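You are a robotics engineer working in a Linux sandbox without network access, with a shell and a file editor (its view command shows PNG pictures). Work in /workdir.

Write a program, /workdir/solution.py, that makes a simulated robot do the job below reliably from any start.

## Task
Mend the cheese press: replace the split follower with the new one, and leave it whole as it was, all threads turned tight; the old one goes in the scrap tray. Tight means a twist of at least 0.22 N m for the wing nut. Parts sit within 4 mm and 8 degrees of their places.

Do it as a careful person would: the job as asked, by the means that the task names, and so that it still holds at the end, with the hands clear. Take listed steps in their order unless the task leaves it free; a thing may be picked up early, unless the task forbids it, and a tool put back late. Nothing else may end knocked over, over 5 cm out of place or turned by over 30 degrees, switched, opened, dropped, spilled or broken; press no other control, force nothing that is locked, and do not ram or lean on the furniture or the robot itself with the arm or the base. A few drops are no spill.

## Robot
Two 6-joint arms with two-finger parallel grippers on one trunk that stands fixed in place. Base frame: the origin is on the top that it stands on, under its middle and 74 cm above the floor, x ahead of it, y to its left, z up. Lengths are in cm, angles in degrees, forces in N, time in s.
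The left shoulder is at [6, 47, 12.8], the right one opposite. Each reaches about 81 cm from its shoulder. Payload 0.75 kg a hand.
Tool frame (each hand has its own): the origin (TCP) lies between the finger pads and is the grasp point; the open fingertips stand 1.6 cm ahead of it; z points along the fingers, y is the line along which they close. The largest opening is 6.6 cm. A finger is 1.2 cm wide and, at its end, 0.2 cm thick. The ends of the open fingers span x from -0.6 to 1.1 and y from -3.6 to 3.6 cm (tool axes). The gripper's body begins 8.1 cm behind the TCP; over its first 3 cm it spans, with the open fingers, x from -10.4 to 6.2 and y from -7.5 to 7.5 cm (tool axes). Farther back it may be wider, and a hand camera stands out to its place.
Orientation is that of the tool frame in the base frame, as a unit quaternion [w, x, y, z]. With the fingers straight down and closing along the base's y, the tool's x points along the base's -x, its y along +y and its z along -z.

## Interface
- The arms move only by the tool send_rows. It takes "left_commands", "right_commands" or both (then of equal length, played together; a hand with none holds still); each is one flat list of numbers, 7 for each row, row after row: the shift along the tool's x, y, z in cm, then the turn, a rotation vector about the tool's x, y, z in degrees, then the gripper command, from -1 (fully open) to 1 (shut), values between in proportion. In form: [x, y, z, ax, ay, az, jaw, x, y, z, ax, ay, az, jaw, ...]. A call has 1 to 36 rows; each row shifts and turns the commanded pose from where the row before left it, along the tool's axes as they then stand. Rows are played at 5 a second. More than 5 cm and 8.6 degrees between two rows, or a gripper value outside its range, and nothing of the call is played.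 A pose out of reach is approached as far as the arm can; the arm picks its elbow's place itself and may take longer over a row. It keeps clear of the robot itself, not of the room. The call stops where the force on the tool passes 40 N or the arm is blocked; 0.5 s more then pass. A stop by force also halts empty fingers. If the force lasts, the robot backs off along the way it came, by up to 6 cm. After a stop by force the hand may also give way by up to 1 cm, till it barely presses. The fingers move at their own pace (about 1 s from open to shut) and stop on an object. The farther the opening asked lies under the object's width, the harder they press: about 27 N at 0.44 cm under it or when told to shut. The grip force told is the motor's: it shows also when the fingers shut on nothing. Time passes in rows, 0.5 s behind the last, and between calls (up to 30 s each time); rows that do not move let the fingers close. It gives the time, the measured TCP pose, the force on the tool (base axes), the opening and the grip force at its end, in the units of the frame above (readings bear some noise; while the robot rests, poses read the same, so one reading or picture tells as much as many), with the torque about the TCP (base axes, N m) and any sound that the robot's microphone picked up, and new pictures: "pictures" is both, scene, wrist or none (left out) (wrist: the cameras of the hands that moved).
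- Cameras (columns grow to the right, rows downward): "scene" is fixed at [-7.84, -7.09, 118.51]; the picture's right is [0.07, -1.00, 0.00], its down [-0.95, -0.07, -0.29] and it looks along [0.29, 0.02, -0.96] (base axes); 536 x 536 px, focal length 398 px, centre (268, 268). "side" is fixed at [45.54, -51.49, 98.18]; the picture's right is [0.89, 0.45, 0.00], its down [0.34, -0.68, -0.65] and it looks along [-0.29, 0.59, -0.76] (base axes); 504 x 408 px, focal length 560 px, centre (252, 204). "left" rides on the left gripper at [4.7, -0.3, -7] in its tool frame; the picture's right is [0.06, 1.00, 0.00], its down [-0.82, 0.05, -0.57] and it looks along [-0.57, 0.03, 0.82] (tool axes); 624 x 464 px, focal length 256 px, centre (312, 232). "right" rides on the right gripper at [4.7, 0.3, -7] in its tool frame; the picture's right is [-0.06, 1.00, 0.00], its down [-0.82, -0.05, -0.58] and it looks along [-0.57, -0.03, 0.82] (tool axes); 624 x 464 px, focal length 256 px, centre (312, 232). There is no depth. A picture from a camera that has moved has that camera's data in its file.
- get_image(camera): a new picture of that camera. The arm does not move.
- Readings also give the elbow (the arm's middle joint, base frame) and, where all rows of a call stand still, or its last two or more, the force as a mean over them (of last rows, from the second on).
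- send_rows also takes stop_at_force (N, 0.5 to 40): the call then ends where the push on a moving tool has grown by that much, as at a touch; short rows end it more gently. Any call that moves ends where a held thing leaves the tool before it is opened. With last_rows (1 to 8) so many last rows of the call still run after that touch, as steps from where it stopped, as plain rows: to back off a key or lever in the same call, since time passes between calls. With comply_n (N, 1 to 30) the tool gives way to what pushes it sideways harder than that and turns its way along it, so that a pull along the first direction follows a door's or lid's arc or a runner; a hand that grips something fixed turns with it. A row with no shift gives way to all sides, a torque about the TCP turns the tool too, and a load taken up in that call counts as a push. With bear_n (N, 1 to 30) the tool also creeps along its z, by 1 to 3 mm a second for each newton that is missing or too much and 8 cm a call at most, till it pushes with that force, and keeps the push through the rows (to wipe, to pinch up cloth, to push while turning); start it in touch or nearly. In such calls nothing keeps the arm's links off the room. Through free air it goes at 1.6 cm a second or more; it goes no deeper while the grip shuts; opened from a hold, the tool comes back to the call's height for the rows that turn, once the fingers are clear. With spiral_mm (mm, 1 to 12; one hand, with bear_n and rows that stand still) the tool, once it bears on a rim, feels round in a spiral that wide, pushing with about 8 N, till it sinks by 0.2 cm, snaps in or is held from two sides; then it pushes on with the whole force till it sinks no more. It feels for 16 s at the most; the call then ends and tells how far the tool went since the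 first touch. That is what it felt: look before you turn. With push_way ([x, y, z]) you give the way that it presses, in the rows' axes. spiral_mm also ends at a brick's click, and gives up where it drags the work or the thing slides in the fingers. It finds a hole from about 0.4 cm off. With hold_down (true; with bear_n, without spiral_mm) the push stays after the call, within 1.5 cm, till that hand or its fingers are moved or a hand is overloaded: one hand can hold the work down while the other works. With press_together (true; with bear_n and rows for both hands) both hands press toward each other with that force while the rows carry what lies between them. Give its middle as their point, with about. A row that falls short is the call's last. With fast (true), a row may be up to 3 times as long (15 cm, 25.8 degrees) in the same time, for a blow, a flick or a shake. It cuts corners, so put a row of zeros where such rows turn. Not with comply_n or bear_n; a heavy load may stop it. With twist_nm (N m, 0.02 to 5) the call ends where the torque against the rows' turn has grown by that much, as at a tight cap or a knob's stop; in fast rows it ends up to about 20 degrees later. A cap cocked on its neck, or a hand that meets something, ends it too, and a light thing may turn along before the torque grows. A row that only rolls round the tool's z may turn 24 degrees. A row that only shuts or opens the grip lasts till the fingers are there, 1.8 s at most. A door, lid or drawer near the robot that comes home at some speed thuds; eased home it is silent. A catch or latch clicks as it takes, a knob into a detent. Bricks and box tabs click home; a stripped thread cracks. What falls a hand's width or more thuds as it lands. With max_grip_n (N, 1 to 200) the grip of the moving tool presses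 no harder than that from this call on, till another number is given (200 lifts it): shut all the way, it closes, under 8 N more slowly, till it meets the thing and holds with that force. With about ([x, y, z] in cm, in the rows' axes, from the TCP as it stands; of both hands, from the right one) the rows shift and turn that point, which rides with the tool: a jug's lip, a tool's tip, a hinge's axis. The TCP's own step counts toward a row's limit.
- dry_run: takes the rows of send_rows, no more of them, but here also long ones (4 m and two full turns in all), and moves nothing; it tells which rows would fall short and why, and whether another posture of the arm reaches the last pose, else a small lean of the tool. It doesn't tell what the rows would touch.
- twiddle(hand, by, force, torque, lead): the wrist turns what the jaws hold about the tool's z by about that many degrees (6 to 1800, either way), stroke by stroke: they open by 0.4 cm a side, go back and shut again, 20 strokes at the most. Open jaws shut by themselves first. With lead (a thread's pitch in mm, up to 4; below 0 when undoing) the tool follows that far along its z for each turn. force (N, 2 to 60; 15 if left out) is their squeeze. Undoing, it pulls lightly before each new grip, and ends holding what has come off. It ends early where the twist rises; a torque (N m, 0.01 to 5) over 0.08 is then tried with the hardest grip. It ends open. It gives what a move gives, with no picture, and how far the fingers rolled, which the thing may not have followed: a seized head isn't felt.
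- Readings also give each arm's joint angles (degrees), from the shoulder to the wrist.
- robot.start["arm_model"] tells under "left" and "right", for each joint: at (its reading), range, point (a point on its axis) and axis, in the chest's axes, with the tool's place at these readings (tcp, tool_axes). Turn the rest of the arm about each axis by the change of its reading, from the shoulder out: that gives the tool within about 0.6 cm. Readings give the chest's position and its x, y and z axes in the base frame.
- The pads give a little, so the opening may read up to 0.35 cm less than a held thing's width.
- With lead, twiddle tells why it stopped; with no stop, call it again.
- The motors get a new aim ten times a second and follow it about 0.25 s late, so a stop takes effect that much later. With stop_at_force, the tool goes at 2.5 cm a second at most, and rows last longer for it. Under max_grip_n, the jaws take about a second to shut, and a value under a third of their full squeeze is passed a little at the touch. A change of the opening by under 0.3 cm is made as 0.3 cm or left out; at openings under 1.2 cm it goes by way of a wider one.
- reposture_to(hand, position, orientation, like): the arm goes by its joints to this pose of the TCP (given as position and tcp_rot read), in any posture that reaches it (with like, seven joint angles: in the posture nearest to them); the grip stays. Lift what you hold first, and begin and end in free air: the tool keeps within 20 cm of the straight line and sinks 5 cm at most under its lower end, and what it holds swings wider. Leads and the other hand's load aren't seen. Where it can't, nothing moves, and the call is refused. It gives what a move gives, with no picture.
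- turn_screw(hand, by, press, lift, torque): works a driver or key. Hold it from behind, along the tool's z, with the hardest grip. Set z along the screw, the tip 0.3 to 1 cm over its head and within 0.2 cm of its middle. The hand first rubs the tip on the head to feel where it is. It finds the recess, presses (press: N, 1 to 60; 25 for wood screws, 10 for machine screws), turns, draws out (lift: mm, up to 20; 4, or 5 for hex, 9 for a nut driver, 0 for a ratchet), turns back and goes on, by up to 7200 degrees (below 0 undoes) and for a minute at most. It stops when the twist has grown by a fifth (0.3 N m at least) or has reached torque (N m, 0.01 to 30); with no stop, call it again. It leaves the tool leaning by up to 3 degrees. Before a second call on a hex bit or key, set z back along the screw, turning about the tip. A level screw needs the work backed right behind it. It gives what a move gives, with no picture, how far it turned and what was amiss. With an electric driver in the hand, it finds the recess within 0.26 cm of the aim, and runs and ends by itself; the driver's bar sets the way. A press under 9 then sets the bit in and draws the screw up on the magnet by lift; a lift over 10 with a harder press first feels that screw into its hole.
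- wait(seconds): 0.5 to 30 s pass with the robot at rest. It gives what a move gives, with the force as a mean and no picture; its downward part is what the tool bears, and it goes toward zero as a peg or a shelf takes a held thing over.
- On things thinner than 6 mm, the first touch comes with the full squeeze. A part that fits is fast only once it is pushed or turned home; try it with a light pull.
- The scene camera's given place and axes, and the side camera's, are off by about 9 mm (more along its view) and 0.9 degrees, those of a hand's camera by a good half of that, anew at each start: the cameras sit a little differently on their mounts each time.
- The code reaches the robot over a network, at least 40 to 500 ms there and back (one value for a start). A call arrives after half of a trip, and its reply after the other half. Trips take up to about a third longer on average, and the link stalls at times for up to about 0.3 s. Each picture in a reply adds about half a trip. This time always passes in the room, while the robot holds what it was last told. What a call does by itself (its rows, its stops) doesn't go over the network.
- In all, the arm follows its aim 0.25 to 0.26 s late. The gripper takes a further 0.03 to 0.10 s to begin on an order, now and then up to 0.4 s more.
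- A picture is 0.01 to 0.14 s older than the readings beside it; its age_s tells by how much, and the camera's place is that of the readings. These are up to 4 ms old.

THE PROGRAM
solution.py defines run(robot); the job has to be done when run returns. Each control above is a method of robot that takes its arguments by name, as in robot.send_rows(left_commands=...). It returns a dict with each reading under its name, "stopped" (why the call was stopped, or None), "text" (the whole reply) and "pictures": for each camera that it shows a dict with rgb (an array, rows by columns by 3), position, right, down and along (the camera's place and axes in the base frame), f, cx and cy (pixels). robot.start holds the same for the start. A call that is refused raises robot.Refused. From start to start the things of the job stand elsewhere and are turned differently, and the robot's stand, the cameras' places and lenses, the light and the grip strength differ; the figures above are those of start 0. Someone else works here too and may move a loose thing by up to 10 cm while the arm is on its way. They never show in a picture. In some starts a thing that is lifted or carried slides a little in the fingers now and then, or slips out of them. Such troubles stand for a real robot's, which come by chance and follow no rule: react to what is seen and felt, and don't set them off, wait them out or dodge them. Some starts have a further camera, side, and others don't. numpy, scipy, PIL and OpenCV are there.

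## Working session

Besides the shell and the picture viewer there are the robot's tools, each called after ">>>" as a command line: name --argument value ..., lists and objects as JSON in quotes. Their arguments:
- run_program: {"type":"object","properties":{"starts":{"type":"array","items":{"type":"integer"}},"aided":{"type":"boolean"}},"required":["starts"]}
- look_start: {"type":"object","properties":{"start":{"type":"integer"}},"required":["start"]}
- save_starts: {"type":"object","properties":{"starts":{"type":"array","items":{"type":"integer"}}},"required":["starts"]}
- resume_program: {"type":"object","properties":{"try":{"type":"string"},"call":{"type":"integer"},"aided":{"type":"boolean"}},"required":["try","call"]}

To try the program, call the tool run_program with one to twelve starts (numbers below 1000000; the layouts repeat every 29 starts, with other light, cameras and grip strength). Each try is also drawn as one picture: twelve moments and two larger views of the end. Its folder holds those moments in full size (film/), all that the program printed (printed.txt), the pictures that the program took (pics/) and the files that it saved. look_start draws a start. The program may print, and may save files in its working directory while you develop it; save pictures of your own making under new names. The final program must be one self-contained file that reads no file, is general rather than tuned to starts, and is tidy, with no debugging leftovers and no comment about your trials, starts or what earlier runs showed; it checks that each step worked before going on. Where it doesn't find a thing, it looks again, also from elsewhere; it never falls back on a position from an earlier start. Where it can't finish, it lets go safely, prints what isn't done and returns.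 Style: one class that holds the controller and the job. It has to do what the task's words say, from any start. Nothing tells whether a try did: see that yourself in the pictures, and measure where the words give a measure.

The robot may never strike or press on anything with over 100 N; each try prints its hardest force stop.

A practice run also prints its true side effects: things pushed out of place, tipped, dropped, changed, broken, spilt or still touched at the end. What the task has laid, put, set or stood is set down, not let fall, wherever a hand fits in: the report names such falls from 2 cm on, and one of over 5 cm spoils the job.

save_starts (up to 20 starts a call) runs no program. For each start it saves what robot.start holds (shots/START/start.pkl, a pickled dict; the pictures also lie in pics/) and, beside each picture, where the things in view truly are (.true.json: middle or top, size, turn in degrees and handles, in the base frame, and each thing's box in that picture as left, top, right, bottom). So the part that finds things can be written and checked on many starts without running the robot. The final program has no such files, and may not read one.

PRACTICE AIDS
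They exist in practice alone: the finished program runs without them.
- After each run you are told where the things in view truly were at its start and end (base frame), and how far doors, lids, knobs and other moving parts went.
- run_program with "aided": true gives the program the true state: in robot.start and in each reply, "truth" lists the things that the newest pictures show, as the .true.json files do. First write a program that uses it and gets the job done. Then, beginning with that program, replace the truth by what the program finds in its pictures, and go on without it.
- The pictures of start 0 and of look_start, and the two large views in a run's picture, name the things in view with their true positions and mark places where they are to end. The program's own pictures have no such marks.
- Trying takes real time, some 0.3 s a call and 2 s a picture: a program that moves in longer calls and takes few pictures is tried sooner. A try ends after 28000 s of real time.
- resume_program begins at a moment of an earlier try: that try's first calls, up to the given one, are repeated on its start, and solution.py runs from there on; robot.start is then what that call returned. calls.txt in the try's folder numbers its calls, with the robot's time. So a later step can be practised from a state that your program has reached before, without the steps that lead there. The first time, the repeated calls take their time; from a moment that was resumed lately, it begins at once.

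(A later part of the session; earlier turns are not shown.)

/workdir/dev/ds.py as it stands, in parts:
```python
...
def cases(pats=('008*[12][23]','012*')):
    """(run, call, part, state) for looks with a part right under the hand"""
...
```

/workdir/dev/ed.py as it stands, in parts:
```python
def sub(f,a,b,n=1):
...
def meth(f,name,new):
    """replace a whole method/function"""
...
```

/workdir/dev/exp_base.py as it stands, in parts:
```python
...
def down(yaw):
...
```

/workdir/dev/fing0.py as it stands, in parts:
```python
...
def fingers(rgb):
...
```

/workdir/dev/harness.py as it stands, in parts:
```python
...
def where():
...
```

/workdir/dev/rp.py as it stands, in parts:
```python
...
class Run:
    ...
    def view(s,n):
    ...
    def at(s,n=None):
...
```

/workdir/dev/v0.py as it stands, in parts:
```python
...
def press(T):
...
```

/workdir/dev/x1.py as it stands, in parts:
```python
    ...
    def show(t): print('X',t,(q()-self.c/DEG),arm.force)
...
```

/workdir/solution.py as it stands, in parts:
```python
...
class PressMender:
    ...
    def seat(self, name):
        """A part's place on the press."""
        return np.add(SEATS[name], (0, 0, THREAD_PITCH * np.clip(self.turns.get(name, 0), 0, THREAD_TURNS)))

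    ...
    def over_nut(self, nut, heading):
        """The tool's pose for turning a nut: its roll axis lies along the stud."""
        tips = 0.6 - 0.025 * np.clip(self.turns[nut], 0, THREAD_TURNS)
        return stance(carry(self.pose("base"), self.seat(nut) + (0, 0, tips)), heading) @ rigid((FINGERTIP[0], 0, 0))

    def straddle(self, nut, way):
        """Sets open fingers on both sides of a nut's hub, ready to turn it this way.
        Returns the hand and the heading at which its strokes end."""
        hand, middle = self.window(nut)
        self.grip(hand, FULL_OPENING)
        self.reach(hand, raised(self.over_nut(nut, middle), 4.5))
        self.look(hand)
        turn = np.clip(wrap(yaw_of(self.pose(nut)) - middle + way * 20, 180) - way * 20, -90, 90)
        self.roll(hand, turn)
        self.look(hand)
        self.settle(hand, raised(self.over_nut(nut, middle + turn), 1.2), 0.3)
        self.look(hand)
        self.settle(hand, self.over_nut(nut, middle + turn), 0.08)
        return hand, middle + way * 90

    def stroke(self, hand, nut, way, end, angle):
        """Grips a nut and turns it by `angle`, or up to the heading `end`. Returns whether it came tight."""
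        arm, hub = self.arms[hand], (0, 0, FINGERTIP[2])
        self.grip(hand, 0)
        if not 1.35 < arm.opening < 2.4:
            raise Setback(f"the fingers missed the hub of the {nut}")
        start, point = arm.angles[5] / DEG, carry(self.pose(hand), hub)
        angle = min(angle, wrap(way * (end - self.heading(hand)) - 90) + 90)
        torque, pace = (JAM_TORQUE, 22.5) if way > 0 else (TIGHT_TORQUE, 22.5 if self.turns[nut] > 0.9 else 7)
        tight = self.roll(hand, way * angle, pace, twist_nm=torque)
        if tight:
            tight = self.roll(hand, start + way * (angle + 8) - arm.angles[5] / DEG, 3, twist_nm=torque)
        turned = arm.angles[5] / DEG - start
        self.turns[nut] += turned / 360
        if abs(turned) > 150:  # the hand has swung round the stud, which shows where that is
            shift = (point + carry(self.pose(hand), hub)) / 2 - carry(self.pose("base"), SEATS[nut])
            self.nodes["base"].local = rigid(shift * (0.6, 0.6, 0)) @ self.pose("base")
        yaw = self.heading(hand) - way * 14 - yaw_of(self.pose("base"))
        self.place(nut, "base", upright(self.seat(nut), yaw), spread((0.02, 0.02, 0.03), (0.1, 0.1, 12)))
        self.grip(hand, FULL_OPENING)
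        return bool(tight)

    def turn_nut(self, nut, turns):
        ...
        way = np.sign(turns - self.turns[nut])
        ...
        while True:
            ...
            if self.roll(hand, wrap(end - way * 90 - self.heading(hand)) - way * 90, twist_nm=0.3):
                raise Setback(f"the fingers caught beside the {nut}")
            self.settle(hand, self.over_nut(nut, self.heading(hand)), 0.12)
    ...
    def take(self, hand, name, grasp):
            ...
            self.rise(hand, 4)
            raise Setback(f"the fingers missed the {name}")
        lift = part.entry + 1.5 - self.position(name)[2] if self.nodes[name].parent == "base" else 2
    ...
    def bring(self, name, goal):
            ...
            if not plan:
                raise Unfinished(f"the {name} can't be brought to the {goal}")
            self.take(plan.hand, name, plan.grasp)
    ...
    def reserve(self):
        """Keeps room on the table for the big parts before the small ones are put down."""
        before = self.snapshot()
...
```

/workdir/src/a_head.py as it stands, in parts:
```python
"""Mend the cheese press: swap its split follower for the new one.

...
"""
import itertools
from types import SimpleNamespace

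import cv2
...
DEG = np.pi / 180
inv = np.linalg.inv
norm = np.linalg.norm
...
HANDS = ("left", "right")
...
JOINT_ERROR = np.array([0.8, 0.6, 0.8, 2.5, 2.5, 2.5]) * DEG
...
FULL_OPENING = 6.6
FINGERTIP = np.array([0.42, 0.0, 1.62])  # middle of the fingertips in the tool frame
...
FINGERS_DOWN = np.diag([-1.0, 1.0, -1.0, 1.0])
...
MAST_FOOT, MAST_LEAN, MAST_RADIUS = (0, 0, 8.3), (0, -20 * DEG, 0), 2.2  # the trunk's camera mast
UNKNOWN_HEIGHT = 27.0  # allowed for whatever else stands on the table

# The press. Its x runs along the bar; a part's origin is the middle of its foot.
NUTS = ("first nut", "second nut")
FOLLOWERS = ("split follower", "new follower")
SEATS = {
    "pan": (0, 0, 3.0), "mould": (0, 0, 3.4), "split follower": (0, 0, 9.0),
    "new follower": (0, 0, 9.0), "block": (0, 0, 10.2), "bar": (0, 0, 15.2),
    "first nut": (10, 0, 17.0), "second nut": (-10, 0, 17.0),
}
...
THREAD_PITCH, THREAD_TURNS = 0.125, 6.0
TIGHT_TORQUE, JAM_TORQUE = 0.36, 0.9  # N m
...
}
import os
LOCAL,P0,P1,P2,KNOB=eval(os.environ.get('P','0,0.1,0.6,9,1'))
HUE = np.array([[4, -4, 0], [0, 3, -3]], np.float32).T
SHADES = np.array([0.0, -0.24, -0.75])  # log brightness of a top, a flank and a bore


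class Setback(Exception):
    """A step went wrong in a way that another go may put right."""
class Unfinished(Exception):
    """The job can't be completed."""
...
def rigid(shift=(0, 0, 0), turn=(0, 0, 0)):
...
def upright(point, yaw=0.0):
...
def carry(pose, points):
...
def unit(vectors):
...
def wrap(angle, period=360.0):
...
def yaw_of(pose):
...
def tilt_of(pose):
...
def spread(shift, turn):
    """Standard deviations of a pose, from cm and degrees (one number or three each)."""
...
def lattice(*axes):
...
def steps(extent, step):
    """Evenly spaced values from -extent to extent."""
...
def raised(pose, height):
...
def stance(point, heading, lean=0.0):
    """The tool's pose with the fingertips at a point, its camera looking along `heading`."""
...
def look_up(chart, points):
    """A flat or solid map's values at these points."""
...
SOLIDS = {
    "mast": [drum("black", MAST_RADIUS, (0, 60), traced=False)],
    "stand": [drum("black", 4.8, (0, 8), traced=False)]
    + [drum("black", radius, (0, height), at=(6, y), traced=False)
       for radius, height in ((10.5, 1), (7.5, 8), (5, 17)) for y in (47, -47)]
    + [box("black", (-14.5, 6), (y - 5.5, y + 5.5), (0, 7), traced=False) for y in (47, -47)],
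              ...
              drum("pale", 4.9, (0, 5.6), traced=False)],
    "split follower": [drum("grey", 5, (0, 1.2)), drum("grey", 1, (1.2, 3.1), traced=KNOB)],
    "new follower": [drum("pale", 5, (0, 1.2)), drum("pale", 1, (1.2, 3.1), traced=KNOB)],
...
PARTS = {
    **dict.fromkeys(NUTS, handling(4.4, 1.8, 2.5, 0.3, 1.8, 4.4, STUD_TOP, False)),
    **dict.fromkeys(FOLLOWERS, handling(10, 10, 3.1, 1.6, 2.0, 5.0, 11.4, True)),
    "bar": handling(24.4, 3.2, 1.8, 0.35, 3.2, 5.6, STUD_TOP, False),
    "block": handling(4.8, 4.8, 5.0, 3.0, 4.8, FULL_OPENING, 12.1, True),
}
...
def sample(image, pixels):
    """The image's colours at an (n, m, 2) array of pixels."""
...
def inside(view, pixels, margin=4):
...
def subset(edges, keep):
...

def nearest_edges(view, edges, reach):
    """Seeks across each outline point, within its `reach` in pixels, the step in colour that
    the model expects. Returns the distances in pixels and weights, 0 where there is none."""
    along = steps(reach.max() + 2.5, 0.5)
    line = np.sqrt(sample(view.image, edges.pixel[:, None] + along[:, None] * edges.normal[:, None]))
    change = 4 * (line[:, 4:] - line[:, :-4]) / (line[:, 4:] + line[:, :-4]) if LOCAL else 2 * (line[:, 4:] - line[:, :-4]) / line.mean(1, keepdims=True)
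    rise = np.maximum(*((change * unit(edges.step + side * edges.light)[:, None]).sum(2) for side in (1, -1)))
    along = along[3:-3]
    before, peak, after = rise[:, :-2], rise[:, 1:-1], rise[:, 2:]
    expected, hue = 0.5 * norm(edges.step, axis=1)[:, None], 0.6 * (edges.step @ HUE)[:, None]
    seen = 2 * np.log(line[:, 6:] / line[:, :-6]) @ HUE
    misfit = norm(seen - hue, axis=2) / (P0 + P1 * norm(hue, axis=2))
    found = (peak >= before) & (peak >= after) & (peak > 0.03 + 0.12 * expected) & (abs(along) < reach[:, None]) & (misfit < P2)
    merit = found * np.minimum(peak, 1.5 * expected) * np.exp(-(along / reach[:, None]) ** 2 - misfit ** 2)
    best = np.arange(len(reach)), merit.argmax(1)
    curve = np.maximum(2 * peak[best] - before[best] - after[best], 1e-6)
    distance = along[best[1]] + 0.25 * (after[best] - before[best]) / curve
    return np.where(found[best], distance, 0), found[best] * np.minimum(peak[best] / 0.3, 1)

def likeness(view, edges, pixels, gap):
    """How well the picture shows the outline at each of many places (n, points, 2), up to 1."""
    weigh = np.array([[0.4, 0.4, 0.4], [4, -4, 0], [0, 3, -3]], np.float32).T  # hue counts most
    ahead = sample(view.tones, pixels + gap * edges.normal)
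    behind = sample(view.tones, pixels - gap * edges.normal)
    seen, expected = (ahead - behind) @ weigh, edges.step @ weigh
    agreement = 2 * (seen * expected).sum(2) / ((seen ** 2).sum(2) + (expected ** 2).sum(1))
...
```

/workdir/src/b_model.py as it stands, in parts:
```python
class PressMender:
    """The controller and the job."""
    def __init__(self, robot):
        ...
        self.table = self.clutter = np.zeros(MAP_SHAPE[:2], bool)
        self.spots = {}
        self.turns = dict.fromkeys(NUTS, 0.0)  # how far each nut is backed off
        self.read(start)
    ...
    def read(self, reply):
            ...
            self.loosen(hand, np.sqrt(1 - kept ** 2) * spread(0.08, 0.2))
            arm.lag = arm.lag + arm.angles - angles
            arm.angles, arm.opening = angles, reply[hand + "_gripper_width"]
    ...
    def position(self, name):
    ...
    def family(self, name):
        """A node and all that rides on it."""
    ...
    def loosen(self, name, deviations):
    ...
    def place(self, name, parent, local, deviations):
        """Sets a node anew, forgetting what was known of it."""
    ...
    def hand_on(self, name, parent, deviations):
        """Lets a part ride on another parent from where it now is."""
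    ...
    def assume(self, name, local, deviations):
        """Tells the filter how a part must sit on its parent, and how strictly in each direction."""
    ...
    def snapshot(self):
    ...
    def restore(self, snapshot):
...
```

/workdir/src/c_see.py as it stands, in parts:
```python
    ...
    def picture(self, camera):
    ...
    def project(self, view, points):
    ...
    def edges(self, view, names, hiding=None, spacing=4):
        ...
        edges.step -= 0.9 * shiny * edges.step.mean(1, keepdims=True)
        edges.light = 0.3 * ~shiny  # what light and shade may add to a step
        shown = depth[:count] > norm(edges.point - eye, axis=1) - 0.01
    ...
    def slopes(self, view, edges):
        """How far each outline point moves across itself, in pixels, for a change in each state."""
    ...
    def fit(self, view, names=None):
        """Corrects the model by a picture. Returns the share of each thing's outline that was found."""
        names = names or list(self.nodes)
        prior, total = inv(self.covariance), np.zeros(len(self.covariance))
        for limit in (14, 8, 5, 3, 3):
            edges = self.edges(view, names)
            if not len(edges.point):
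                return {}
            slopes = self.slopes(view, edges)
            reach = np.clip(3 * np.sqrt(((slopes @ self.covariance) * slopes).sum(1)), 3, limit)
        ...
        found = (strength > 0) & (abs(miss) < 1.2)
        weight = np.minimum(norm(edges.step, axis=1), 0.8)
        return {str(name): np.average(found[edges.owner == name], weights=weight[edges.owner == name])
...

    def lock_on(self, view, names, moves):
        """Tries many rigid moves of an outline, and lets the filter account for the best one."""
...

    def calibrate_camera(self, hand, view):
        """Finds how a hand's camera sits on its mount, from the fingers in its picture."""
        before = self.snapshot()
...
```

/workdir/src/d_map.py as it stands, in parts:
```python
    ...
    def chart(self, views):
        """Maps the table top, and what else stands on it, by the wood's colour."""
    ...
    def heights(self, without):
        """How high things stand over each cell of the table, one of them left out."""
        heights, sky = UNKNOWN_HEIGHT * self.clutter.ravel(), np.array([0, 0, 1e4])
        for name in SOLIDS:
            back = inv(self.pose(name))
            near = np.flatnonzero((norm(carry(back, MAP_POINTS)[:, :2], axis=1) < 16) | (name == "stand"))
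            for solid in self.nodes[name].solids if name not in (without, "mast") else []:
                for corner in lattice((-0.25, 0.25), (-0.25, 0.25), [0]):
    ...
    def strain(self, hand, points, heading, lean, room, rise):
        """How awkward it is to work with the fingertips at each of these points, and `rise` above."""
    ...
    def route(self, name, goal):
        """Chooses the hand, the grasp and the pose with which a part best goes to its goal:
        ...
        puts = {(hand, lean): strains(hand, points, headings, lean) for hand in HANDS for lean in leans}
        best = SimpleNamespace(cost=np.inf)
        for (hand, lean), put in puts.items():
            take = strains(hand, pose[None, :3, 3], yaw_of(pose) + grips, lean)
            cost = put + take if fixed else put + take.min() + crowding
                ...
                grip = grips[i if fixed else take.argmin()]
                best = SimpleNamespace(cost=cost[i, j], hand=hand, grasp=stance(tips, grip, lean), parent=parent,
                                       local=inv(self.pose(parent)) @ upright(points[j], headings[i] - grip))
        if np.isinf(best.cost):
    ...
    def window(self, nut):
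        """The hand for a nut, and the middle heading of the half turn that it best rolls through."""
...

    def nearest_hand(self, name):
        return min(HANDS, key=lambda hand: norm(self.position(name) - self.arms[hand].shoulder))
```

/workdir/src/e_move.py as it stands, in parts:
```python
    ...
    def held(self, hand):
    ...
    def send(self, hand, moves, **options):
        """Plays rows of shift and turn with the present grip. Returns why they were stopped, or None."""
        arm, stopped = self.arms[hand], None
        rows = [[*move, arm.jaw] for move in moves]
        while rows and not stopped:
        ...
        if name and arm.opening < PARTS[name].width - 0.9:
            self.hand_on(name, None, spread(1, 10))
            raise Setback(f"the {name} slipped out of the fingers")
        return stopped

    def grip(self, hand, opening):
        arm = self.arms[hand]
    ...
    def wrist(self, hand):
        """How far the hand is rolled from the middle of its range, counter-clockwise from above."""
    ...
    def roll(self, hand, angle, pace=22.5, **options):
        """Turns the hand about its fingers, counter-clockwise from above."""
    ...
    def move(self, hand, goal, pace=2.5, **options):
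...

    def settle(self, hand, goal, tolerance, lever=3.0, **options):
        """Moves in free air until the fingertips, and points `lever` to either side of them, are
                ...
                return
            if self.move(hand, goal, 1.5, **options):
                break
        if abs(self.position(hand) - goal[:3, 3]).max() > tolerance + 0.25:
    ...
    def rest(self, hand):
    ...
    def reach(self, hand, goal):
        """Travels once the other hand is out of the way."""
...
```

```bash
cd /workdir/src; PYTHONPATH=../dev python3 - <<'E'
from ed import *
sub('a_head.py','''import os
LOCAL,P0,P1,P2,KNOB=eval(os.environ.get('P','0,0.1,0.6,9,1'))
HUE = np.array([[4, -4, 0], [0, 3, -3]], np.float32).T
''','')
sub('a_head.py','''a flank and a bore
''','''a flank and a bore
CHANNELS = np.array([[0.4, 0.4, 0.4], [4, -4, 0], [0, 3, -3]], np.float32).T  # brightness and two hues
SEEN, SURE = 0.3, 0.5  # shares of an outline that a picture has to show
''')
sub('a_head.py','traced=KNOB','traced=False',0)
sub('a_head.py','import itertools\n','import itertools\nfrom collections import defaultdict\n')
meth('a_head.py','nearest_edges','''
def nearest_edges(view, edges, reach):
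    """Seeks across each outline point, within its `reach` in pixels, the step in colour that
    the model expects. Returns the distances in pixels and weights, 0 where there is none."""
    along = steps(reach.max() + 2.5, 0.5)
    line = np.sqrt(sample(view.image, edges.pixel[:, None] + along[:, None] * edges.normal[:, None]))
    change = 2 * (line[:, 4:] - line[:, :-4]) / line.mean(1, keepdims=True)
    rise = np.maximum(*((change * unit(edges.step + side * edges.light)[:, None]).sum(2) for side in (1, -1)))
    along, before, peak, after = along[3:-3], rise[:, :-2], rise[:, 1:-1], rise[:, 2:]
    expected, hue = 0.5 * norm(edges.step, axis=1)[:, None], 0.6 * (edges.step @ CHANNELS[:, 1:])[:, None]
    misfit = norm(2 * np.log(line[:, 6:] / line[:, :-6]) @ CHANNELS[:, 1:] - hue, axis=2)
    found = (peak >= before) & (peak >= after) & (peak > 0.03 + 0.12 * expected) & (abs(along) < reach[:, None])
    doubt = (along / reach[:, None]) ** 2 + (misfit / (0.1 + 0.6 * norm(hue, axis=2))) ** 2
    best = np.arange(len(reach)), (found * np.minimum(peak, 1.5 * expected) * np.exp(-doubt)).argmax(1)
    curve = np.maximum(2 * peak[best] - before[best] - after[best], 1e-6)
    distance = along[best[1]] + 0.25 * (after[best] - before[best]) / curve
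    return np.where(found[best], distance, 0), found[best] * np.minimum(peak[best] / 0.3, 1)
''')
sub('a_head.py','''    weigh = np.array([[0.4, 0.4, 0.4], [4, -4, 0], [0, 3, -3]], np.float32).T  # hue counts most
''','')
sub('a_head.py','(ahead - behind) @ weigh, edges.step @ weigh','(ahead - behind) @ CHANNELS, edges.step @ CHANNELS')
sub('a_head.py','''TONES = ''','''LENGTHS = {"base": 25, "tray": 16, **{name: part.length for name, part in PARTS.items()}}
SYMMETRIES = {"tray": 90, **dict.fromkeys(("base", "bar", *NUTS), 180)}  # the rest are round
TONES = ''')
sub('b_model.py','''            arm.lag = arm.lag +''','''            self.loosen(hand + " arm", np.sqrt(1 - kept ** 2) * JOINT_ERROR / 25)
            arm.lag = arm.lag +''')
sub('c_see.py','''        """Corrects the model by a picture. Returns the share of each thing's outline that was found."""
        names = names or list(self.nodes)
''','''        """Corrects the model by a picture. Returns the share of each thing's outline that was
        found: of the edges across its length or of those along it, whichever is less."""
        names, shares = names or list(self.nodes), defaultdict(float)
''')
sub('c_see.py','                return {}\n','                return shares\n')
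s=open('c_see.py').read()
a=s.index("        weight = np.minimum(norm(edges.step");b=s.index("    def lock_on")
s=s[:a]+'''        contrast = np.minimum(norm(edges.step, axis=1, keepdims=True), 0.8)
        for name in map(str, set(edges.owner)):
            own = edges.owner == name
            weights = contrast[own] * unit(slopes[own, self.nodes[name].slot][:, :2]) ** 2
            shares[name] = (found[own] @ weights / (weights.sum(0) + 0.2)).min()
        return shares

'''+s[b:]
s=s[:s.index("    def calibrate_camera")]+'''    def search(self, view, name, poses, shifts, deviations, names=None):
        """Tries a thing in each of these poses with each of these shifts, and fits the model from
        the likeliest ones. Returns the best share of its outline, and the model for that."""
        node, before, scores, outcomes = self.nodes[name], self.snapshot(), [], []
        back, step = inv(self.pose(node.parent)), norm(np.diff(shifts, axis=0), axis=1).min()
        gap = max(0.7 * step * view.focal / norm(poses[0][:3, 3] - self.position(view.eye)), 2.5)
        for pose in poses:
            self.place(name, node.parent, back @ pose, deviations)
            edges = self.edges(view, self.family(name), names, spacing=6)
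            edges = subset(edges, slice(None, None, len(edges.point) // 90 + 1))
            pixels = self.project(view, edges.point + shifts[:, None])
            scores.append(likeness(view, edges, pixels, gap) if len(edges.point) > 5 else np.zeros(len(shifts)))
        scores = np.array(scores)
        for _ in range(4):
            i, j = np.unravel_index(scores.argmax(), scores.shape)
            scores[:, norm(shifts - shifts[j], axis=1) < 4 * step] = 0
            self.place(name, node.parent, back @ rigid(shifts[j]) @ poses[i], deviations)
            outcomes.append((self.fit(view, names)[name], self.snapshot()))
            self.restore(before)
        return max(outcomes, key=lambda outcome: outcome[0])

    def search_nearby(self, view, name):
        """Searches for a thing that may have shifted a little where it stands, or slid in the fingers."""
        pose, parent = self.pose(name), self.nodes[name].parent
        turns = steps(10, 1) * (40 / LENGTHS[name])
        if parent in HANDS:
            pivot = self.pose(parent) @ rigid(FINGERTIP - (0, 0, 0.6), (90 * DEG, 0, 0))
            turns, extent, deviations = turns[abs(turns) < 30], 1, spread(0.4, (3, 6, 3 + 9 * (name in NUTS)))
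        else:
            pivot, extent, deviations = pose, 2, spread((1, 1, 0.03), (0.1, 0.1, 8))
            turns = turns if name in SYMMETRIES else [0]
        poses = [pivot @ upright((0, 0, 0), turn) @ inv(pivot) @ pose for turn in turns]
        shifts = lattice(steps(extent, 0.2), steps(extent, 0.2), [0]) @ pivot[:3, :3].T
        return self.search(view, name, poses, shifts, deviations)

    def find(self, view, name, extent):
        """Seeks a thing on the table, up to `extent` from where it was. Returns whether it is there."""
        before, middle = self.snapshot(), self.position(name) * (1, 1, 0)
        step = np.clip(LENGTHS[name] / 15, extent / 60, 0.8)
        places = middle + lattice(steps(extent, step), steps(extent, step), [0])
        places = places[inside(view, self.project(view, places)) & (look_up(self.heights(name), places) < 1)]
        if len(places) < 10:
            return False
        middle, self.nodes[name].parent = places.mean(0), None
        poses = [upright(middle, yaw) for yaw in np.arange(0, SYMMETRIES.get(name, 1), 7.5)]
        share, model = self.search(view, name, poses, places - middle,
                                   spread((10, 10, 0.01), (0.02, 0.02, 10)), self.family(name))
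        self.restore(model if share > FOUND else before)
        return share > FOUND

    def recognise(self, view, names):
        """Brings the model up to date by a picture. Returns those of the things that it doesn't show."""
        for name in ("base", "tray", *PARTS):
            if self.nodes[name].parent is None:
                self.loosen(name, spread((0.1, 0.1, 0.001), (0.001, 0.001, 0.4)))
            elif self.nodes[name].parent in HANDS:
                self.loosen(name, spread(0.1, 1))
        before = self.snapshot()
        shares, model = self.fit(view), self.snapshot()
        weakest = min(names, key=lambda name: shares[name])
        if shares[weakest] < SURE:
            self.restore(before)
            share, other = self.search_nearby(view, weakest)
            if share > max(shares[weakest] + 0.1, FOUND):
                shares[weakest], model = share, other
        missing = [name for name in names if shares[name] < SEEN]
        self.restore(before if missing else model)
        return missing

'''
open('c_see.py','w').write(s)
sub('a_head.py','SEEN, SURE = 0.3, 0.5 ','SEEN, FOUND, SURE = 0.3, 0.42, 0.6 ')
sub('d_map.py','''        """How high things stand over each cell of the table, one of them left out."""
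''','''        """How high things stand over each cell of the table, one of them left out."""
        left_out = ("mast", *self.family(without)) if without else ("mast",)
''')
sub('d_map.py','if name not in (without, "mast") else []','if name not in left_out else []')
E
cd ../dev; cat > bm.py <<'E'
from ds import *
import os,multiprocessing as mp
cv2.setNumThreads(1)
C=cases()
def look(J,v):
    for name in ("base", "tray", *PARTS):
        if J.nodes[name].parent is None: J.loosen(name, spread((0.1, 0.1, 0.001), (0.001, 0.001, 0.4)))
        elif J.nodes[name].parent in HANDS: J.loosen(name, spread(0.1, 1))
    return J.fit(v)
def one(k):
    R,n,name,st=C[k];J,v=R.at(n);s0=J.snapshot();rng=np.random.default_rng(k)
    if st!='base' or name in NUTS+('bar','block'):
        J.loosen(name,spread((.2,.2,.01),(0.1,0.1,6 if name in NUTS else 1)));J.nodes[name].local=J.nodes[name].local@upright((.12,.12,0),4 if name in NUTS else 0)
    sh=look(J,v);P=J.pose(name);Q=inv(J.pose(v.eye))@P;near=norm((J.position(name)-J.position('base'))[:2])<12
    def off():
        G=inv(Q)@inv(J.pose(v.eye))@J.pose(name);return norm(G[:3,3])+tilt_of(G)*DEG*LENGTHS[name]/2
    J.restore(s0);h=v.eye.split()[0]
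    if st=='held':
        piv=rigid(FINGERTIP-(0,0,.6));J.nodes[name].local=piv@rigid((rng.uniform(-.6,.6),0,rng.uniform(-.6,0)),(0,rng.uniform(-14,14)*DEG,0))@inv(piv)@J.nodes[name].local
    else: J.nodes[name].local=J.nodes[name].local@upright((*rng.uniform(-1.5,1.5,2),0),rng.uniform(-1,1)*(80 if name in NUTS else 10))
    s1,m=J.search_nearby(v,name);J.restore(m);e1=off()
    ab=ab2=np.nan
    if st=='table':
        J.restore(s0);a=rng.uniform(0,7);J.nodes[name].local=J.nodes[name].local@rigid(np.array([np.cos(a),np.sin(a),0] if name!='bar' or k%2 else [np.sign(a-3.5),0,0])*rng.uniform(4,8));s=J.snapshot();ab=look(J,v)[name];J.restore(s);ab2=J.search_nearby(v,name)[0]
    return sh[name],ab,ab2,sh['base'] if near else np.nan,s1,e1
if __name__=='__main__':
    t0=time.time();ks=[k for k in range(len(C)) if (k%2==0 or 'nut' not in C[k][2] and C[k][3]!='held') and (len(sys.argv)<2 or any(a in C[k][2] for a in sys.argv[1:]))]
    with mp.Pool(2) as p: o=np.array(p.map(one,ks))
    for nm in ('nut','bar','block','split','new'):
        for st in ('table','base','held','tray'):
            x=o[[nm in C[k][2] and C[k][3]==st for k in ks]]
            if len(x): print('%-6s%-6s%3d present'%(nm,st,len(x)),np.percentile(x[:,0],[0,10,50]),'nearby',np.percentile(x[:,4],[0,10,50]),'off',np.percentile(x[:,5],[50,90,100]),*(('absent',np.percentile(x[:,1],[90,100]),np.percentile(x[:,2],[50,90,100])) if st=='table' else ('base',np.nanpercentile(x[:,3],[0,10,50]))))
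    print(time.time()-t0)
E
export OMP_NUM_THREADS=1 OPENBLAS_NUM_THREADS=1; python3 bm.py 2>&1 | grep -v Warn
```

```text
  return _nanquantile_unchecked(
nut   table  21 present [0.36 0.37 0.57] nearby [0.29 0.41 0.57] off [0.02 0.11 0.15] absent [0.05 0.31] [0.07 0.25 0.31]
nut   base   23 present [0.53 0.58 0.74] nearby [0.55 0.62 0.74] off [0.01 0.02 0.05] base [0.73 0.77 0.9 ]
nut   held   45 present [0.51 0.59 0.78] nearby [0.4  0.53 0.77] off [0.13 0.88 2.17] base [0.44 0.62 0.84]
bar   table  16 present [0.45 0.51 0.58] nearby [0.45 0.56 0.69] off [0.05 0.16 0.2 ] absent [0.06 0.08] [0.09 0.24 0.27]
bar   base   18 present [0.41 0.46 0.6 ] nearby [0.6  0.61 0.74] off [0.1  0.16 0.19] base [0.71 0.75 0.9 ]
bar   held   20 present [0.27 0.4  0.6 ] nearby [0.46 0.62 0.67] off [0.52 0.88 1.07] base [0.  0.  0.8]
block table  16 present [0.5  0.51 0.7 ] nearby [0.53 0.62 0.71] off [0.02 0.07 0.09] absent [0.14 0.19] [0.2  0.3  0.38]
block base   19 present [0.41 0.59 0.79] nearby [0.46 0.47 0.81] off [0.01 0.04 0.16] base [0.61 0.67 0.77]
block held   22 present [0.36 0.53 0.63] nearby [0.47 0.53 0.64] off [0.02 0.2  1.  ] base [0.14 0.6  0.9 ]
split table  16 present [0.57 0.59 0.76] nearby [0.44 0.6  0.82] off [0.02 0.04 0.11] absent [0.18 0.28] [0.18 0.29 0.35]
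split base   12 present [0.38 0.42 0.68] nearby [0.74 0.77 0.83] off [0.08 0.13 0.14] base [0.35 0.56 0.71]
split held   17 present [0.67 0.68 0.82] nearby [0.68 0.7  0.82] off [0.09 0.24 0.27] base [0.47 0.56 0.92]
split tray    5 present [0.61 0.63 0.8 ] nearby [0.55 0.56 0.61] off [0.06 0.09 0.1 ] base [nan nan nan]
new   table  10 present [0.86 0.91 0.99] nearby [0.87 0.95 0.99] off [0.   0.01 0.06] absent [0.05 0.07] [0.07 0.09 0.1 ]
new   base    5 present [0.87 0.9  0.95] nearby [0.9  0.91 0.93] off [0.03 0.03 0.03] base [0.67 0.74 0.93]
new   held   13 present [0.74 0.77 0.86] nearby [0.72 0.89 0.97] off [0.11 0.24 0.7 ] base [0.18 0.43 0.85]
205.2363805770874
```

```bash
cd /workdir/src; PYTHONPATH=../dev python3 - <<'E'
from ed import *
sub('c_see.py','''            own = edges.owner == name
            weights''','''            own = np.isin(edges.owner, self.family(name))
            weights''')
sub('c_see.py','edges.light = 0.3 * ~shiny','edges.light = np.where(shiny, 0.1, 0.3)')
open('c_see.py','a').write('''    def sight(self, hand, *names):
        """Takes a picture, and makes sure that it shows these things where they should be."""
        missing = self.recognise(self.picture(hand), names)
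        self.lost = self.lost.difference(names).union(missing)
        if missing:
            raise Setback(f"the {missing[0]} isn't seen where it should be")

''')
sub('a_head.py','''        self.spots = {}
''','''        self.spots = {}  # places on the table kept free for parts
        self.lost = set()  # things that have to be found again
        self.hand = HANDS[0]  # the one that moved last
        self.targets = []  # where to put the held part, in the order to be tried
''')
sub('d_map.py','''                best = SimpleNamespace(cost=cost[i, j], hand=hand, grasp=stance(tips, grip, lean), parent=parent,
                                       local=inv(self.pose(parent)) @ upright(points[j], headings[i] - grip))''',
'''                best = SimpleNamespace(
                    cost=cost[i, j], hand=hand, grasp=stance(tips, grip, lean), goal=goal, parent=parent,
                    local=inv(self.pose(parent)) @ upright(points[j], headings[i] - grip))''')
meth('d_map.py','nearest_hand','''
    def vantages(self, point, hands=HANDS):
        """Up to four hands and poses from which to look down on a point from different sides."""
        room, options, chosen = self.room(None), [], []
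        for hand, heading, distance in itertools.product(hands, range(0, 360, 15), (5, 12, 19, 26)):
            tips = carry(upright((*point[:2], VANTAGE_HEIGHT), heading), [(-distance, 0, 0)])
            cost = self.strain(hand, tips, heading, 0, room, 0)[0] + distance / 4
            options.append((cost, hand, heading, tips[0]))
        for cost, hand, heading, tips in sorted(options, key=lambda option: option[0]):
            if np.isfinite(cost) and all(abs(wrap(heading - other)) > 40 for _, other, _ in chosen):
                chosen.append((hand, heading, tips))
        return [(hand, stance(tips, heading)) for hand, heading, tips in chosen[:4]]
''')
sub('a_head.py','''UNKNOWN_HEIGHT = 27.0  # allowed for whatever else stands on the table
''','''UNKNOWN_HEIGHT = 27.0  # allowed for whatever else stands on the table
VANTAGE_HEIGHT = 28.0
CONTACT_FORCE = 14.0  # N; more than the joints' friction feigns
''')
sub('e_move.py','''        arm, stopped = self.arms[hand], None
''','''        self.hand, arm, stopped = hand, self.arms[hand], None
''')
sub('e_move.py','''            self.hand_on(name, None, spread(1, 10))
''','''            self.drop(name)
''')
sub('e_move.py','''    def grip(self''','''    def drop(self, name):
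        """Has a part that left the fingers fall in the model: into its seat, or else on the table."""
        pose, local = self.pose(name), inv(self.pose("base")) @ self.pose(name)
        if norm((local[:3, 3] - self.seat(name))[:2]) < 3:
            self.place(name, "base", upright(self.seat(name), yaw_of(local)), spread(1, 10))
        else:
            self.place(name, None, upright(pose[:3, 3] * (1, 1, 0), yaw_of(pose)), spread(1, 10))
        self.lost.add(name)

    def grip(self''')
sub('e_move.py','''            if self.move(hand, goal, 1.5, **options):
''','''            if self.move(hand, goal, 1.5) or self.arms[hand].force[2] > CONTACT_FORCE:
''')
sub('e_move.py','lever=3.0, **options','lever=3.0')
E
cat > f_job.py <<'E'
    # --------------------------------------------------------------- finding

    def calibrate_camera(self, hand):
        """Finds how a hand's camera sits on its mount, from the fingers in its picture."""
        self.grip(hand, FULL_OPENING)
        for turn in (0, 60, -120):
            self.rest(hand)
            self.roll(hand, turn)
            view, before = self.picture(hand), self.snapshot()
            shifts = lattice(steps(1.8, 0.15), steps(1.8, 0.15), steps(1.8, 0.25)) @ self.pose(view.eye)[:3, :3].T
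            self.lock_on(view, [hand], [rigid(shift) for shift in shifts])
            if self.fit(view, [hand])[hand] > SURE:
                return
            self.restore(before)
        raise Unfinished(f"the {hand} hand's camera doesn't show its fingers")

    def calibrate_arm(self, hand, name):
        """Finds an arm's joint errors by looking at a known thing from two sides."""
        turns, looks = lattice(steps(10, 0.8), steps(10, 0.8), steps(6, 3)) * DEG, 0
        for _, pose in self.vantages(self.position(name), [hand]):
            self.reach(hand, pose)
            view, before = self.picture(hand), self.snapshot()
            eye = self.pose(view.eye)
            self.lock_on(view, list(SOLIDS), [eye @ rigid(turn=turn) @ inv(eye) for turn in turns])
            if self.fit(view)[name] < SURE:
                self.restore(before)
            elif (looks := looks + 1) == 2:
                break
        if not looks:
            self.lost.add(name)
            raise Setback(f"the {hand} hand's camera doesn't show the {name}")

    def seek(self, name):
        """Looks for a thing where it last was, from several sides, and then all over the table."""
        for point, extent in ((self.position(name), 15), *((spot, 45) for spot in LOOKOUTS)):
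            for hand, pose in self.vantages(point):
                self.grip(hand, FULL_OPENING)
                self.reach(hand, pose)
                view = self.picture(hand)
                self.loosen(hand + " arm", JOINT_ERROR / 8)
                share, model = self.search_nearby(view, name)
                if share > FOUND:
                    self.restore(model)
                if share > FOUND or self.find(view, name, extent):
                    self.lost.discard(name)
                    return
        raise Unfinished(f"the {name} can't be found")

    def survey(self):
        """Finds the press, the tray and the new follower, calibrates the arms and maps the table."""
        for hand in HANDS:
            self.insist(self.calibrate_camera, hand)
        view = self.picture("scene")
        for name, seat in SEATS.items():
            if name != "new follower":
                play = spread((0.06, 0.06, 0.02), (0.05, 0.05, 5 if name in NUTS else 0.3))
                self.place(name, "base", rigid(seat), play)
        for name in ("base", "tray", "new follower"):
            self.place(name, None, rigid((8, 0, 0)), spread(1, 1))
            if not self.find(view, name, 44):
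                self.insist(self.seek, name)
        hands = sorted(HANDS, key=lambda hand: norm(self.position("base") - self.arms[hand].shoulder))
        for hand, name in zip(hands, ("base", "tray")):
            self.insist(self.calibrate_arm, hand, name)
        self.insist(self.rest, hands[1])
        self.chart(self.picture(camera) for camera in ("scene", *HANDS))
        self.reserve()

    def reserve(self):
        """Keeps room on the table for the big parts before the small ones are put down."""
        before = self.snapshot()
        for name in (*NUTS, "bar", "block"):
            self.nodes[name].solids = []
        if not self.route("split follower", "tray"):
            self.route("split follower", "relay")
        self.restore(before)
        self.route("bar", "table")

    # ------------------------------------------------------------- wing nuts

    def seat(self, name):
        """A part's place on the press."""
        return np.add(SEATS[name], (0, 0, THREAD_PITCH * np.clip(self.turns.get(name, 0), 0, THREAD_TURNS)))

    def heading(self, hand):
        return yaw_of(self.pose(hand) @ FINGERS_DOWN)

    def over_nut(self, nut, heading):
        """The tool's pose for turning a nut: its roll axis lies along the stud."""
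        tips = 0.6 - 0.025 * np.clip(self.turns[nut], 0, THREAD_TURNS)
        return stance(carry(self.pose("base"), self.seat(nut) + (0, 0, tips)), heading) @ rigid((FINGERTIP[0], 0, 0))

    def straddle(self, nut, way):
        """Sets open fingers on both sides of a nut's hub, ready to turn it this way.
        Returns the hand and the heading at which its strokes end."""
        hand, middle = self.window(nut)
        self.grip(hand, FULL_OPENING)
        self.reach(hand, raised(self.over_nut(nut, middle), 4.5))
        self.sight(hand, "base", nut)
        turn = np.clip(wrap(yaw_of(self.pose(nut)) - middle + way * 20, 180) - way * 20, -90, 90)
        self.roll(hand, turn)
        self.sight(hand, "base", nut)
        self.settle(hand, raised(self.over_nut(nut, middle + turn), 1.2), 0.3)
        self.sight(hand, "base", nut)
        self.settle(hand, self.over_nut(nut, middle + turn), 0.08)
        return hand, middle + way * 90

    def stroke(self, hand, nut, way, end, angle):
        """Grips a nut and turns it by `angle`, or up to the heading `end`. Returns whether it came tight."""
        hub = (0, 0, FINGERTIP[2])
        self.grip(hand, 0)
        if not 1.35 < self.arms[hand].opening < 2.4:
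            raise Setback(f"the fingers missed the hub of the {nut}")
        start, point = self.wrist(hand), carry(self.pose(hand), hub)
        angle = min(angle, wrap(way * (end - self.heading(hand)) - 90) + 90)
        torque, pace = (JAM_TORQUE, 22.5) if way > 0 else (TIGHT_TORQUE, 22.5 if self.turns[nut] > 0.9 else 7)
        tight = self.roll(hand, way * angle, pace, twist_nm=torque)
        if tight:
            tight = self.roll(hand, start + way * (angle + 8) - self.wrist(hand), 3, twist_nm=torque)
        turned = self.wrist(hand) - start
        self.turns[nut] += turned / 360
        if abs(turned) > 150:  # the hand has swung round the stud, which shows where that is
            shift = (point + carry(self.pose(hand), hub)) / 2 - carry(self.pose("base"), SEATS[nut])
            self.nodes["base"].local = rigid(shift * (0.6, 0.6, 0)) @ self.pose("base")
        yaw = self.heading(hand) - way * 14 - yaw_of(self.pose("base"))
        self.place(nut, "base", upright(self.seat(nut), yaw), spread((0.02, 0.02, 0.03), (0.1, 0.1, 12)))
        self.grip(hand, FULL_OPENING)
        return bool(tight)

    def wind_back(self, hand, nut, way, end):
        """Rolls the open fingers back round a nut for the next stroke."""
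        self.settle(hand, self.over_nut(nut, self.heading(hand)), 0.5)
        if self.roll(hand, wrap(end - way * 90 - self.heading(hand)) - way * 90, twist_nm=0.3):
            raise Setback(f"the fingers caught beside the {nut}")
        self.settle(hand, self.over_nut(nut, self.heading(hand)), 0.12)

    def turn_nut(self, nut, way, turns):
        """Undoes a nut (way 1) or does it up (-1), in half-turn strokes, until it is so many turns
        backed off. Returns whether it came tight first."""
        hand, end = self.straddle(nut, way)
        for _ in range(4 * int(THREAD_TURNS)):
            tight = self.stroke(hand, nut, way, end, 360 * max(way * (turns - self.turns[nut]), 0))
            if tight or way * (turns - self.turns[nut]) < 0.05:
                self.rise(hand, 4)
                self.sight(hand, "base", nut)
                return tight
            self.wind_back(hand, nut, way, end)
        raise Setback(f"the {nut} doesn't turn")

    def remove_nut(self, nut):
        if self.nodes[nut].parent == "base":
            self.turns[nut] = min(self.turns[nut], THREAD_TURNS - 0.6)
            if self.turn_nut(nut, 1, THREAD_TURNS + 0.4):
                raise Setback(f"the {nut} jams")
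        self.bring(nut, "table")
        self.turns[nut] = THREAD_TURNS

    def run_down(self, nut, turns=-0.03):
        """Turns a nut down to the bar. Returns whether it came tight there."""
        tight = self.turn_nut(nut, -1, turns)
        if tight and self.turns[nut] > 1:
            raise Setback(f"the {nut} binds before it is down")
        return tight

    def tighten(self, nut):
        if not self.run_down(nut, min(self.turns[nut], 0) - 1.5):
            raise Setback(f"the {nut} doesn't come tight")

    # -------------------------------------------------------------- carrying

    def take(self, name, plan):
        """Grips a part as planned and lifts it clear."""
        part, node, hand = PARTS[name], self.nodes[name], plan.hand
        self.grip(hand, part.opening)
        self.reach(hand, raised(self.pose(name) @ plan.grasp, 7))
        self.sight(hand, name)
        self.move(hand, raised(self.pose(name) @ plan.grasp, part.height - part.tips + 0.7))
        self.sight(hand, name)
        self.settle(hand, self.pose(name) @ plan.grasp, 0.1)
        self.grip(hand, 0)
        if abs(self.arms[hand].opening - part.width) > 0.6:
            raise Setback(f"the fingers missed the {name}")
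        self.loosen(name, spread((0.15, 0.15, 0.01), (0.1, 0.1, 8 if name in NUTS else 2)))
        self.sight(hand, name)
        if self.rise(hand, 0.7, 0.25) or self.arms[hand].force[2] < -CONTACT_FORCE:
            raise Setback(f"the {name} doesn't come free")
        self.targets = [plan, plan, SimpleNamespace(goal=None, parent=node.parent, local=node.local)]
        lift = part.entry + 1.5 - self.position(name)[2] if node.parent == "base" else 2
        self.hand_on(name, hand, spread(0.1, 2))
        self.rise(hand, lift, 0.5)
        self.sight(hand, name)

    def put(self, name, parent, local):
        """Sets the held part down at a pose on the press, in the tray or on the table, and lets go."""
        part, hand, on_press = PARTS[name], self.nodes[name].parent, parent == "base"

        def goal(height):
            return raised(self.pose(parent) @ local, height) @ inv(self.nodes[name].local)

        entry = part.entry - local[2, 3] if on_press else 0
        self.reach(hand, goal(entry + (1.8 if on_press else 3.5)))
        self.sight(hand, name, parent or name)
        if on_press:
            self.settle(hand, goal(entry + 0.7), 0.12)
            self.sight(hand, name, parent)
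            self.settle(hand, goal(entry + 0.3), 0.06, 10 if name == "bar" else 1)
            self.move(hand, goal(entry - 0.5), 0.25, stop_at_force=10)
            self.sight(hand, name)
        for _ in range(3):
            self.move(hand, goal(-0.15), 0.4, stop_at_force=12)
            self.sight(hand, name)
            if self.sits(name, parent, local):
                break
        else:
            raise Setback(f"the {name} doesn't go down into its place")
        self.hand_on(name, parent, spread(0.15, 2))
        self.assume(name, local, spread((10, 10, 0.05), (0.2, 0.2, 90)))
        self.grip(hand, part.opening)
        self.rise(hand, part.height - part.tips + 2, 1.5)
        self.sight(hand, name)

    def sits(self, name, parent, local):
        """Whether a part is down at this pose, and level."""
        gap = inv(self.pose(parent) @ local) @ self.pose(name)
        aside, above = (0.4, 0.3) if parent == "base" else (2, 0.6)
        return norm(gap[:2, 3]) < aside and gap[2, 3] < above and tilt_of(gap) < 4 + 30 / PARTS[name].length

    def bring(self, name, goal):
        """Takes a part from wherever it is to its goal, by way of a relay spot if one hand can't."""
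        for _ in range(3):
            if self.nodes[name].parent not in HANDS:
                plan = self.route(name, goal) or self.route(name, "relay")
                if not plan:
                    break
                self.take(name, plan)
            target, self.targets = self.targets[0], self.targets[1:] or self.targets
            self.put(name, target.parent, target.local)
            self.spots.pop(name, None)
            if target.goal == goal:
                return
        raise Unfinished(f"the {name} can't be brought to the {goal}")

    # --------------------------------------------------------------- the job

    def back_off(self):
        if not self.held(self.hand):
            self.grip(self.hand, FULL_OPENING)
        self.rise(self.hand, 4, 1)

    def insist(self, step, *arguments):
        """Carries out a step. After a setback, backs off, finds what is lost and has another go."""
        trouble = None
        for _ in range(ATTEMPTS):
            try:
                if trouble:
                    self.back_off()
                    for name in [] if self.held(self.hand) else sorted(self.lost):
                        self.seek(name)
                return step(*arguments)
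            except Setback as setback:
                trouble = str(setback)
                print(f"Setback: {trouble}.")
        raise Unfinished(trouble)

    def inspect(self):
        """Looks the press over, and takes the hands away."""
        names = ("new follower", "block", "bar", *NUTS)
        for hand, pose in self.vantages(self.position("base"))[:1]:
            self.reach(hand, pose)
            self.sight(hand, "base", "bar")
        for hand in HANDS:
            self.rest(hand)
        for name in names:
            if not self.sits(name, "base", rigid(SEATS[name])):
                raise Unfinished(f"the {name} isn't in its place")

    def let_go(self):
        """Lowers whatever is held until it rests, opens the fingers and takes the hands away."""
        hand, name = self.hand, self.held(self.hand)
        with suppress(Setback):
            if name:
                self.rise(hand, -self.position(name)[2], 0.4, stop_at_force=12)
                self.hand_on(name, None, spread(0.15, 2))
        with suppress(Setback):
            self.back_off()
            self.rest(hand)

    def mend(self):
        first, second = NUTS
        tasks = [
            ("find the press, the tray and the new follower", self.survey),
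            *((f"take off the {nut}", self.remove_nut, nut) for nut in NUTS),
            *((f"take off the {name}", self.bring, name, "table") for name in ("bar", "block")),
            ("put the split follower in the scrap tray", self.bring, "split follower", "tray"),
            *((f"fit the {name}", self.bring, name, "press") for name in ("new follower", "block", "bar", first)),
            (f"run the {first} down", self.run_down, first),
            (f"fit the {second}", self.bring, second, "press"),
            *((f"tighten the {nut}", self.tighten, nut) for nut in (second, first)),
            (f"make sure that the {second} is still tight", self.tighten, second),
            ("look the press over", self.inspect),
        ]
        for done, (_, step, *arguments) in enumerate(tasks):
            try:
                self.insist(step, *arguments)
            except (Unfinished, self.robot.Refused) as reason:
                print(f"Stopped, as {reason}. Not done: {'; '.join(task[0] for task in tasks[done:])}.")
                self.let_go()
                return
        print("The press is mended.")


def run(robot):
    PressMender(robot).mend()
E
```

```text
Traceback (most recent call last):
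  File "<stdin>", line 14, in <module>
  File "/workdir/dev/ed.py", line 4, in sub
    assert s.count(a)>=1,('missing',f,a[:60])
           ^^^^^^^^^^^^^
AssertionError: ('missing', '/workdir/src/a_head.py', '        self.spots = {}\n')
```

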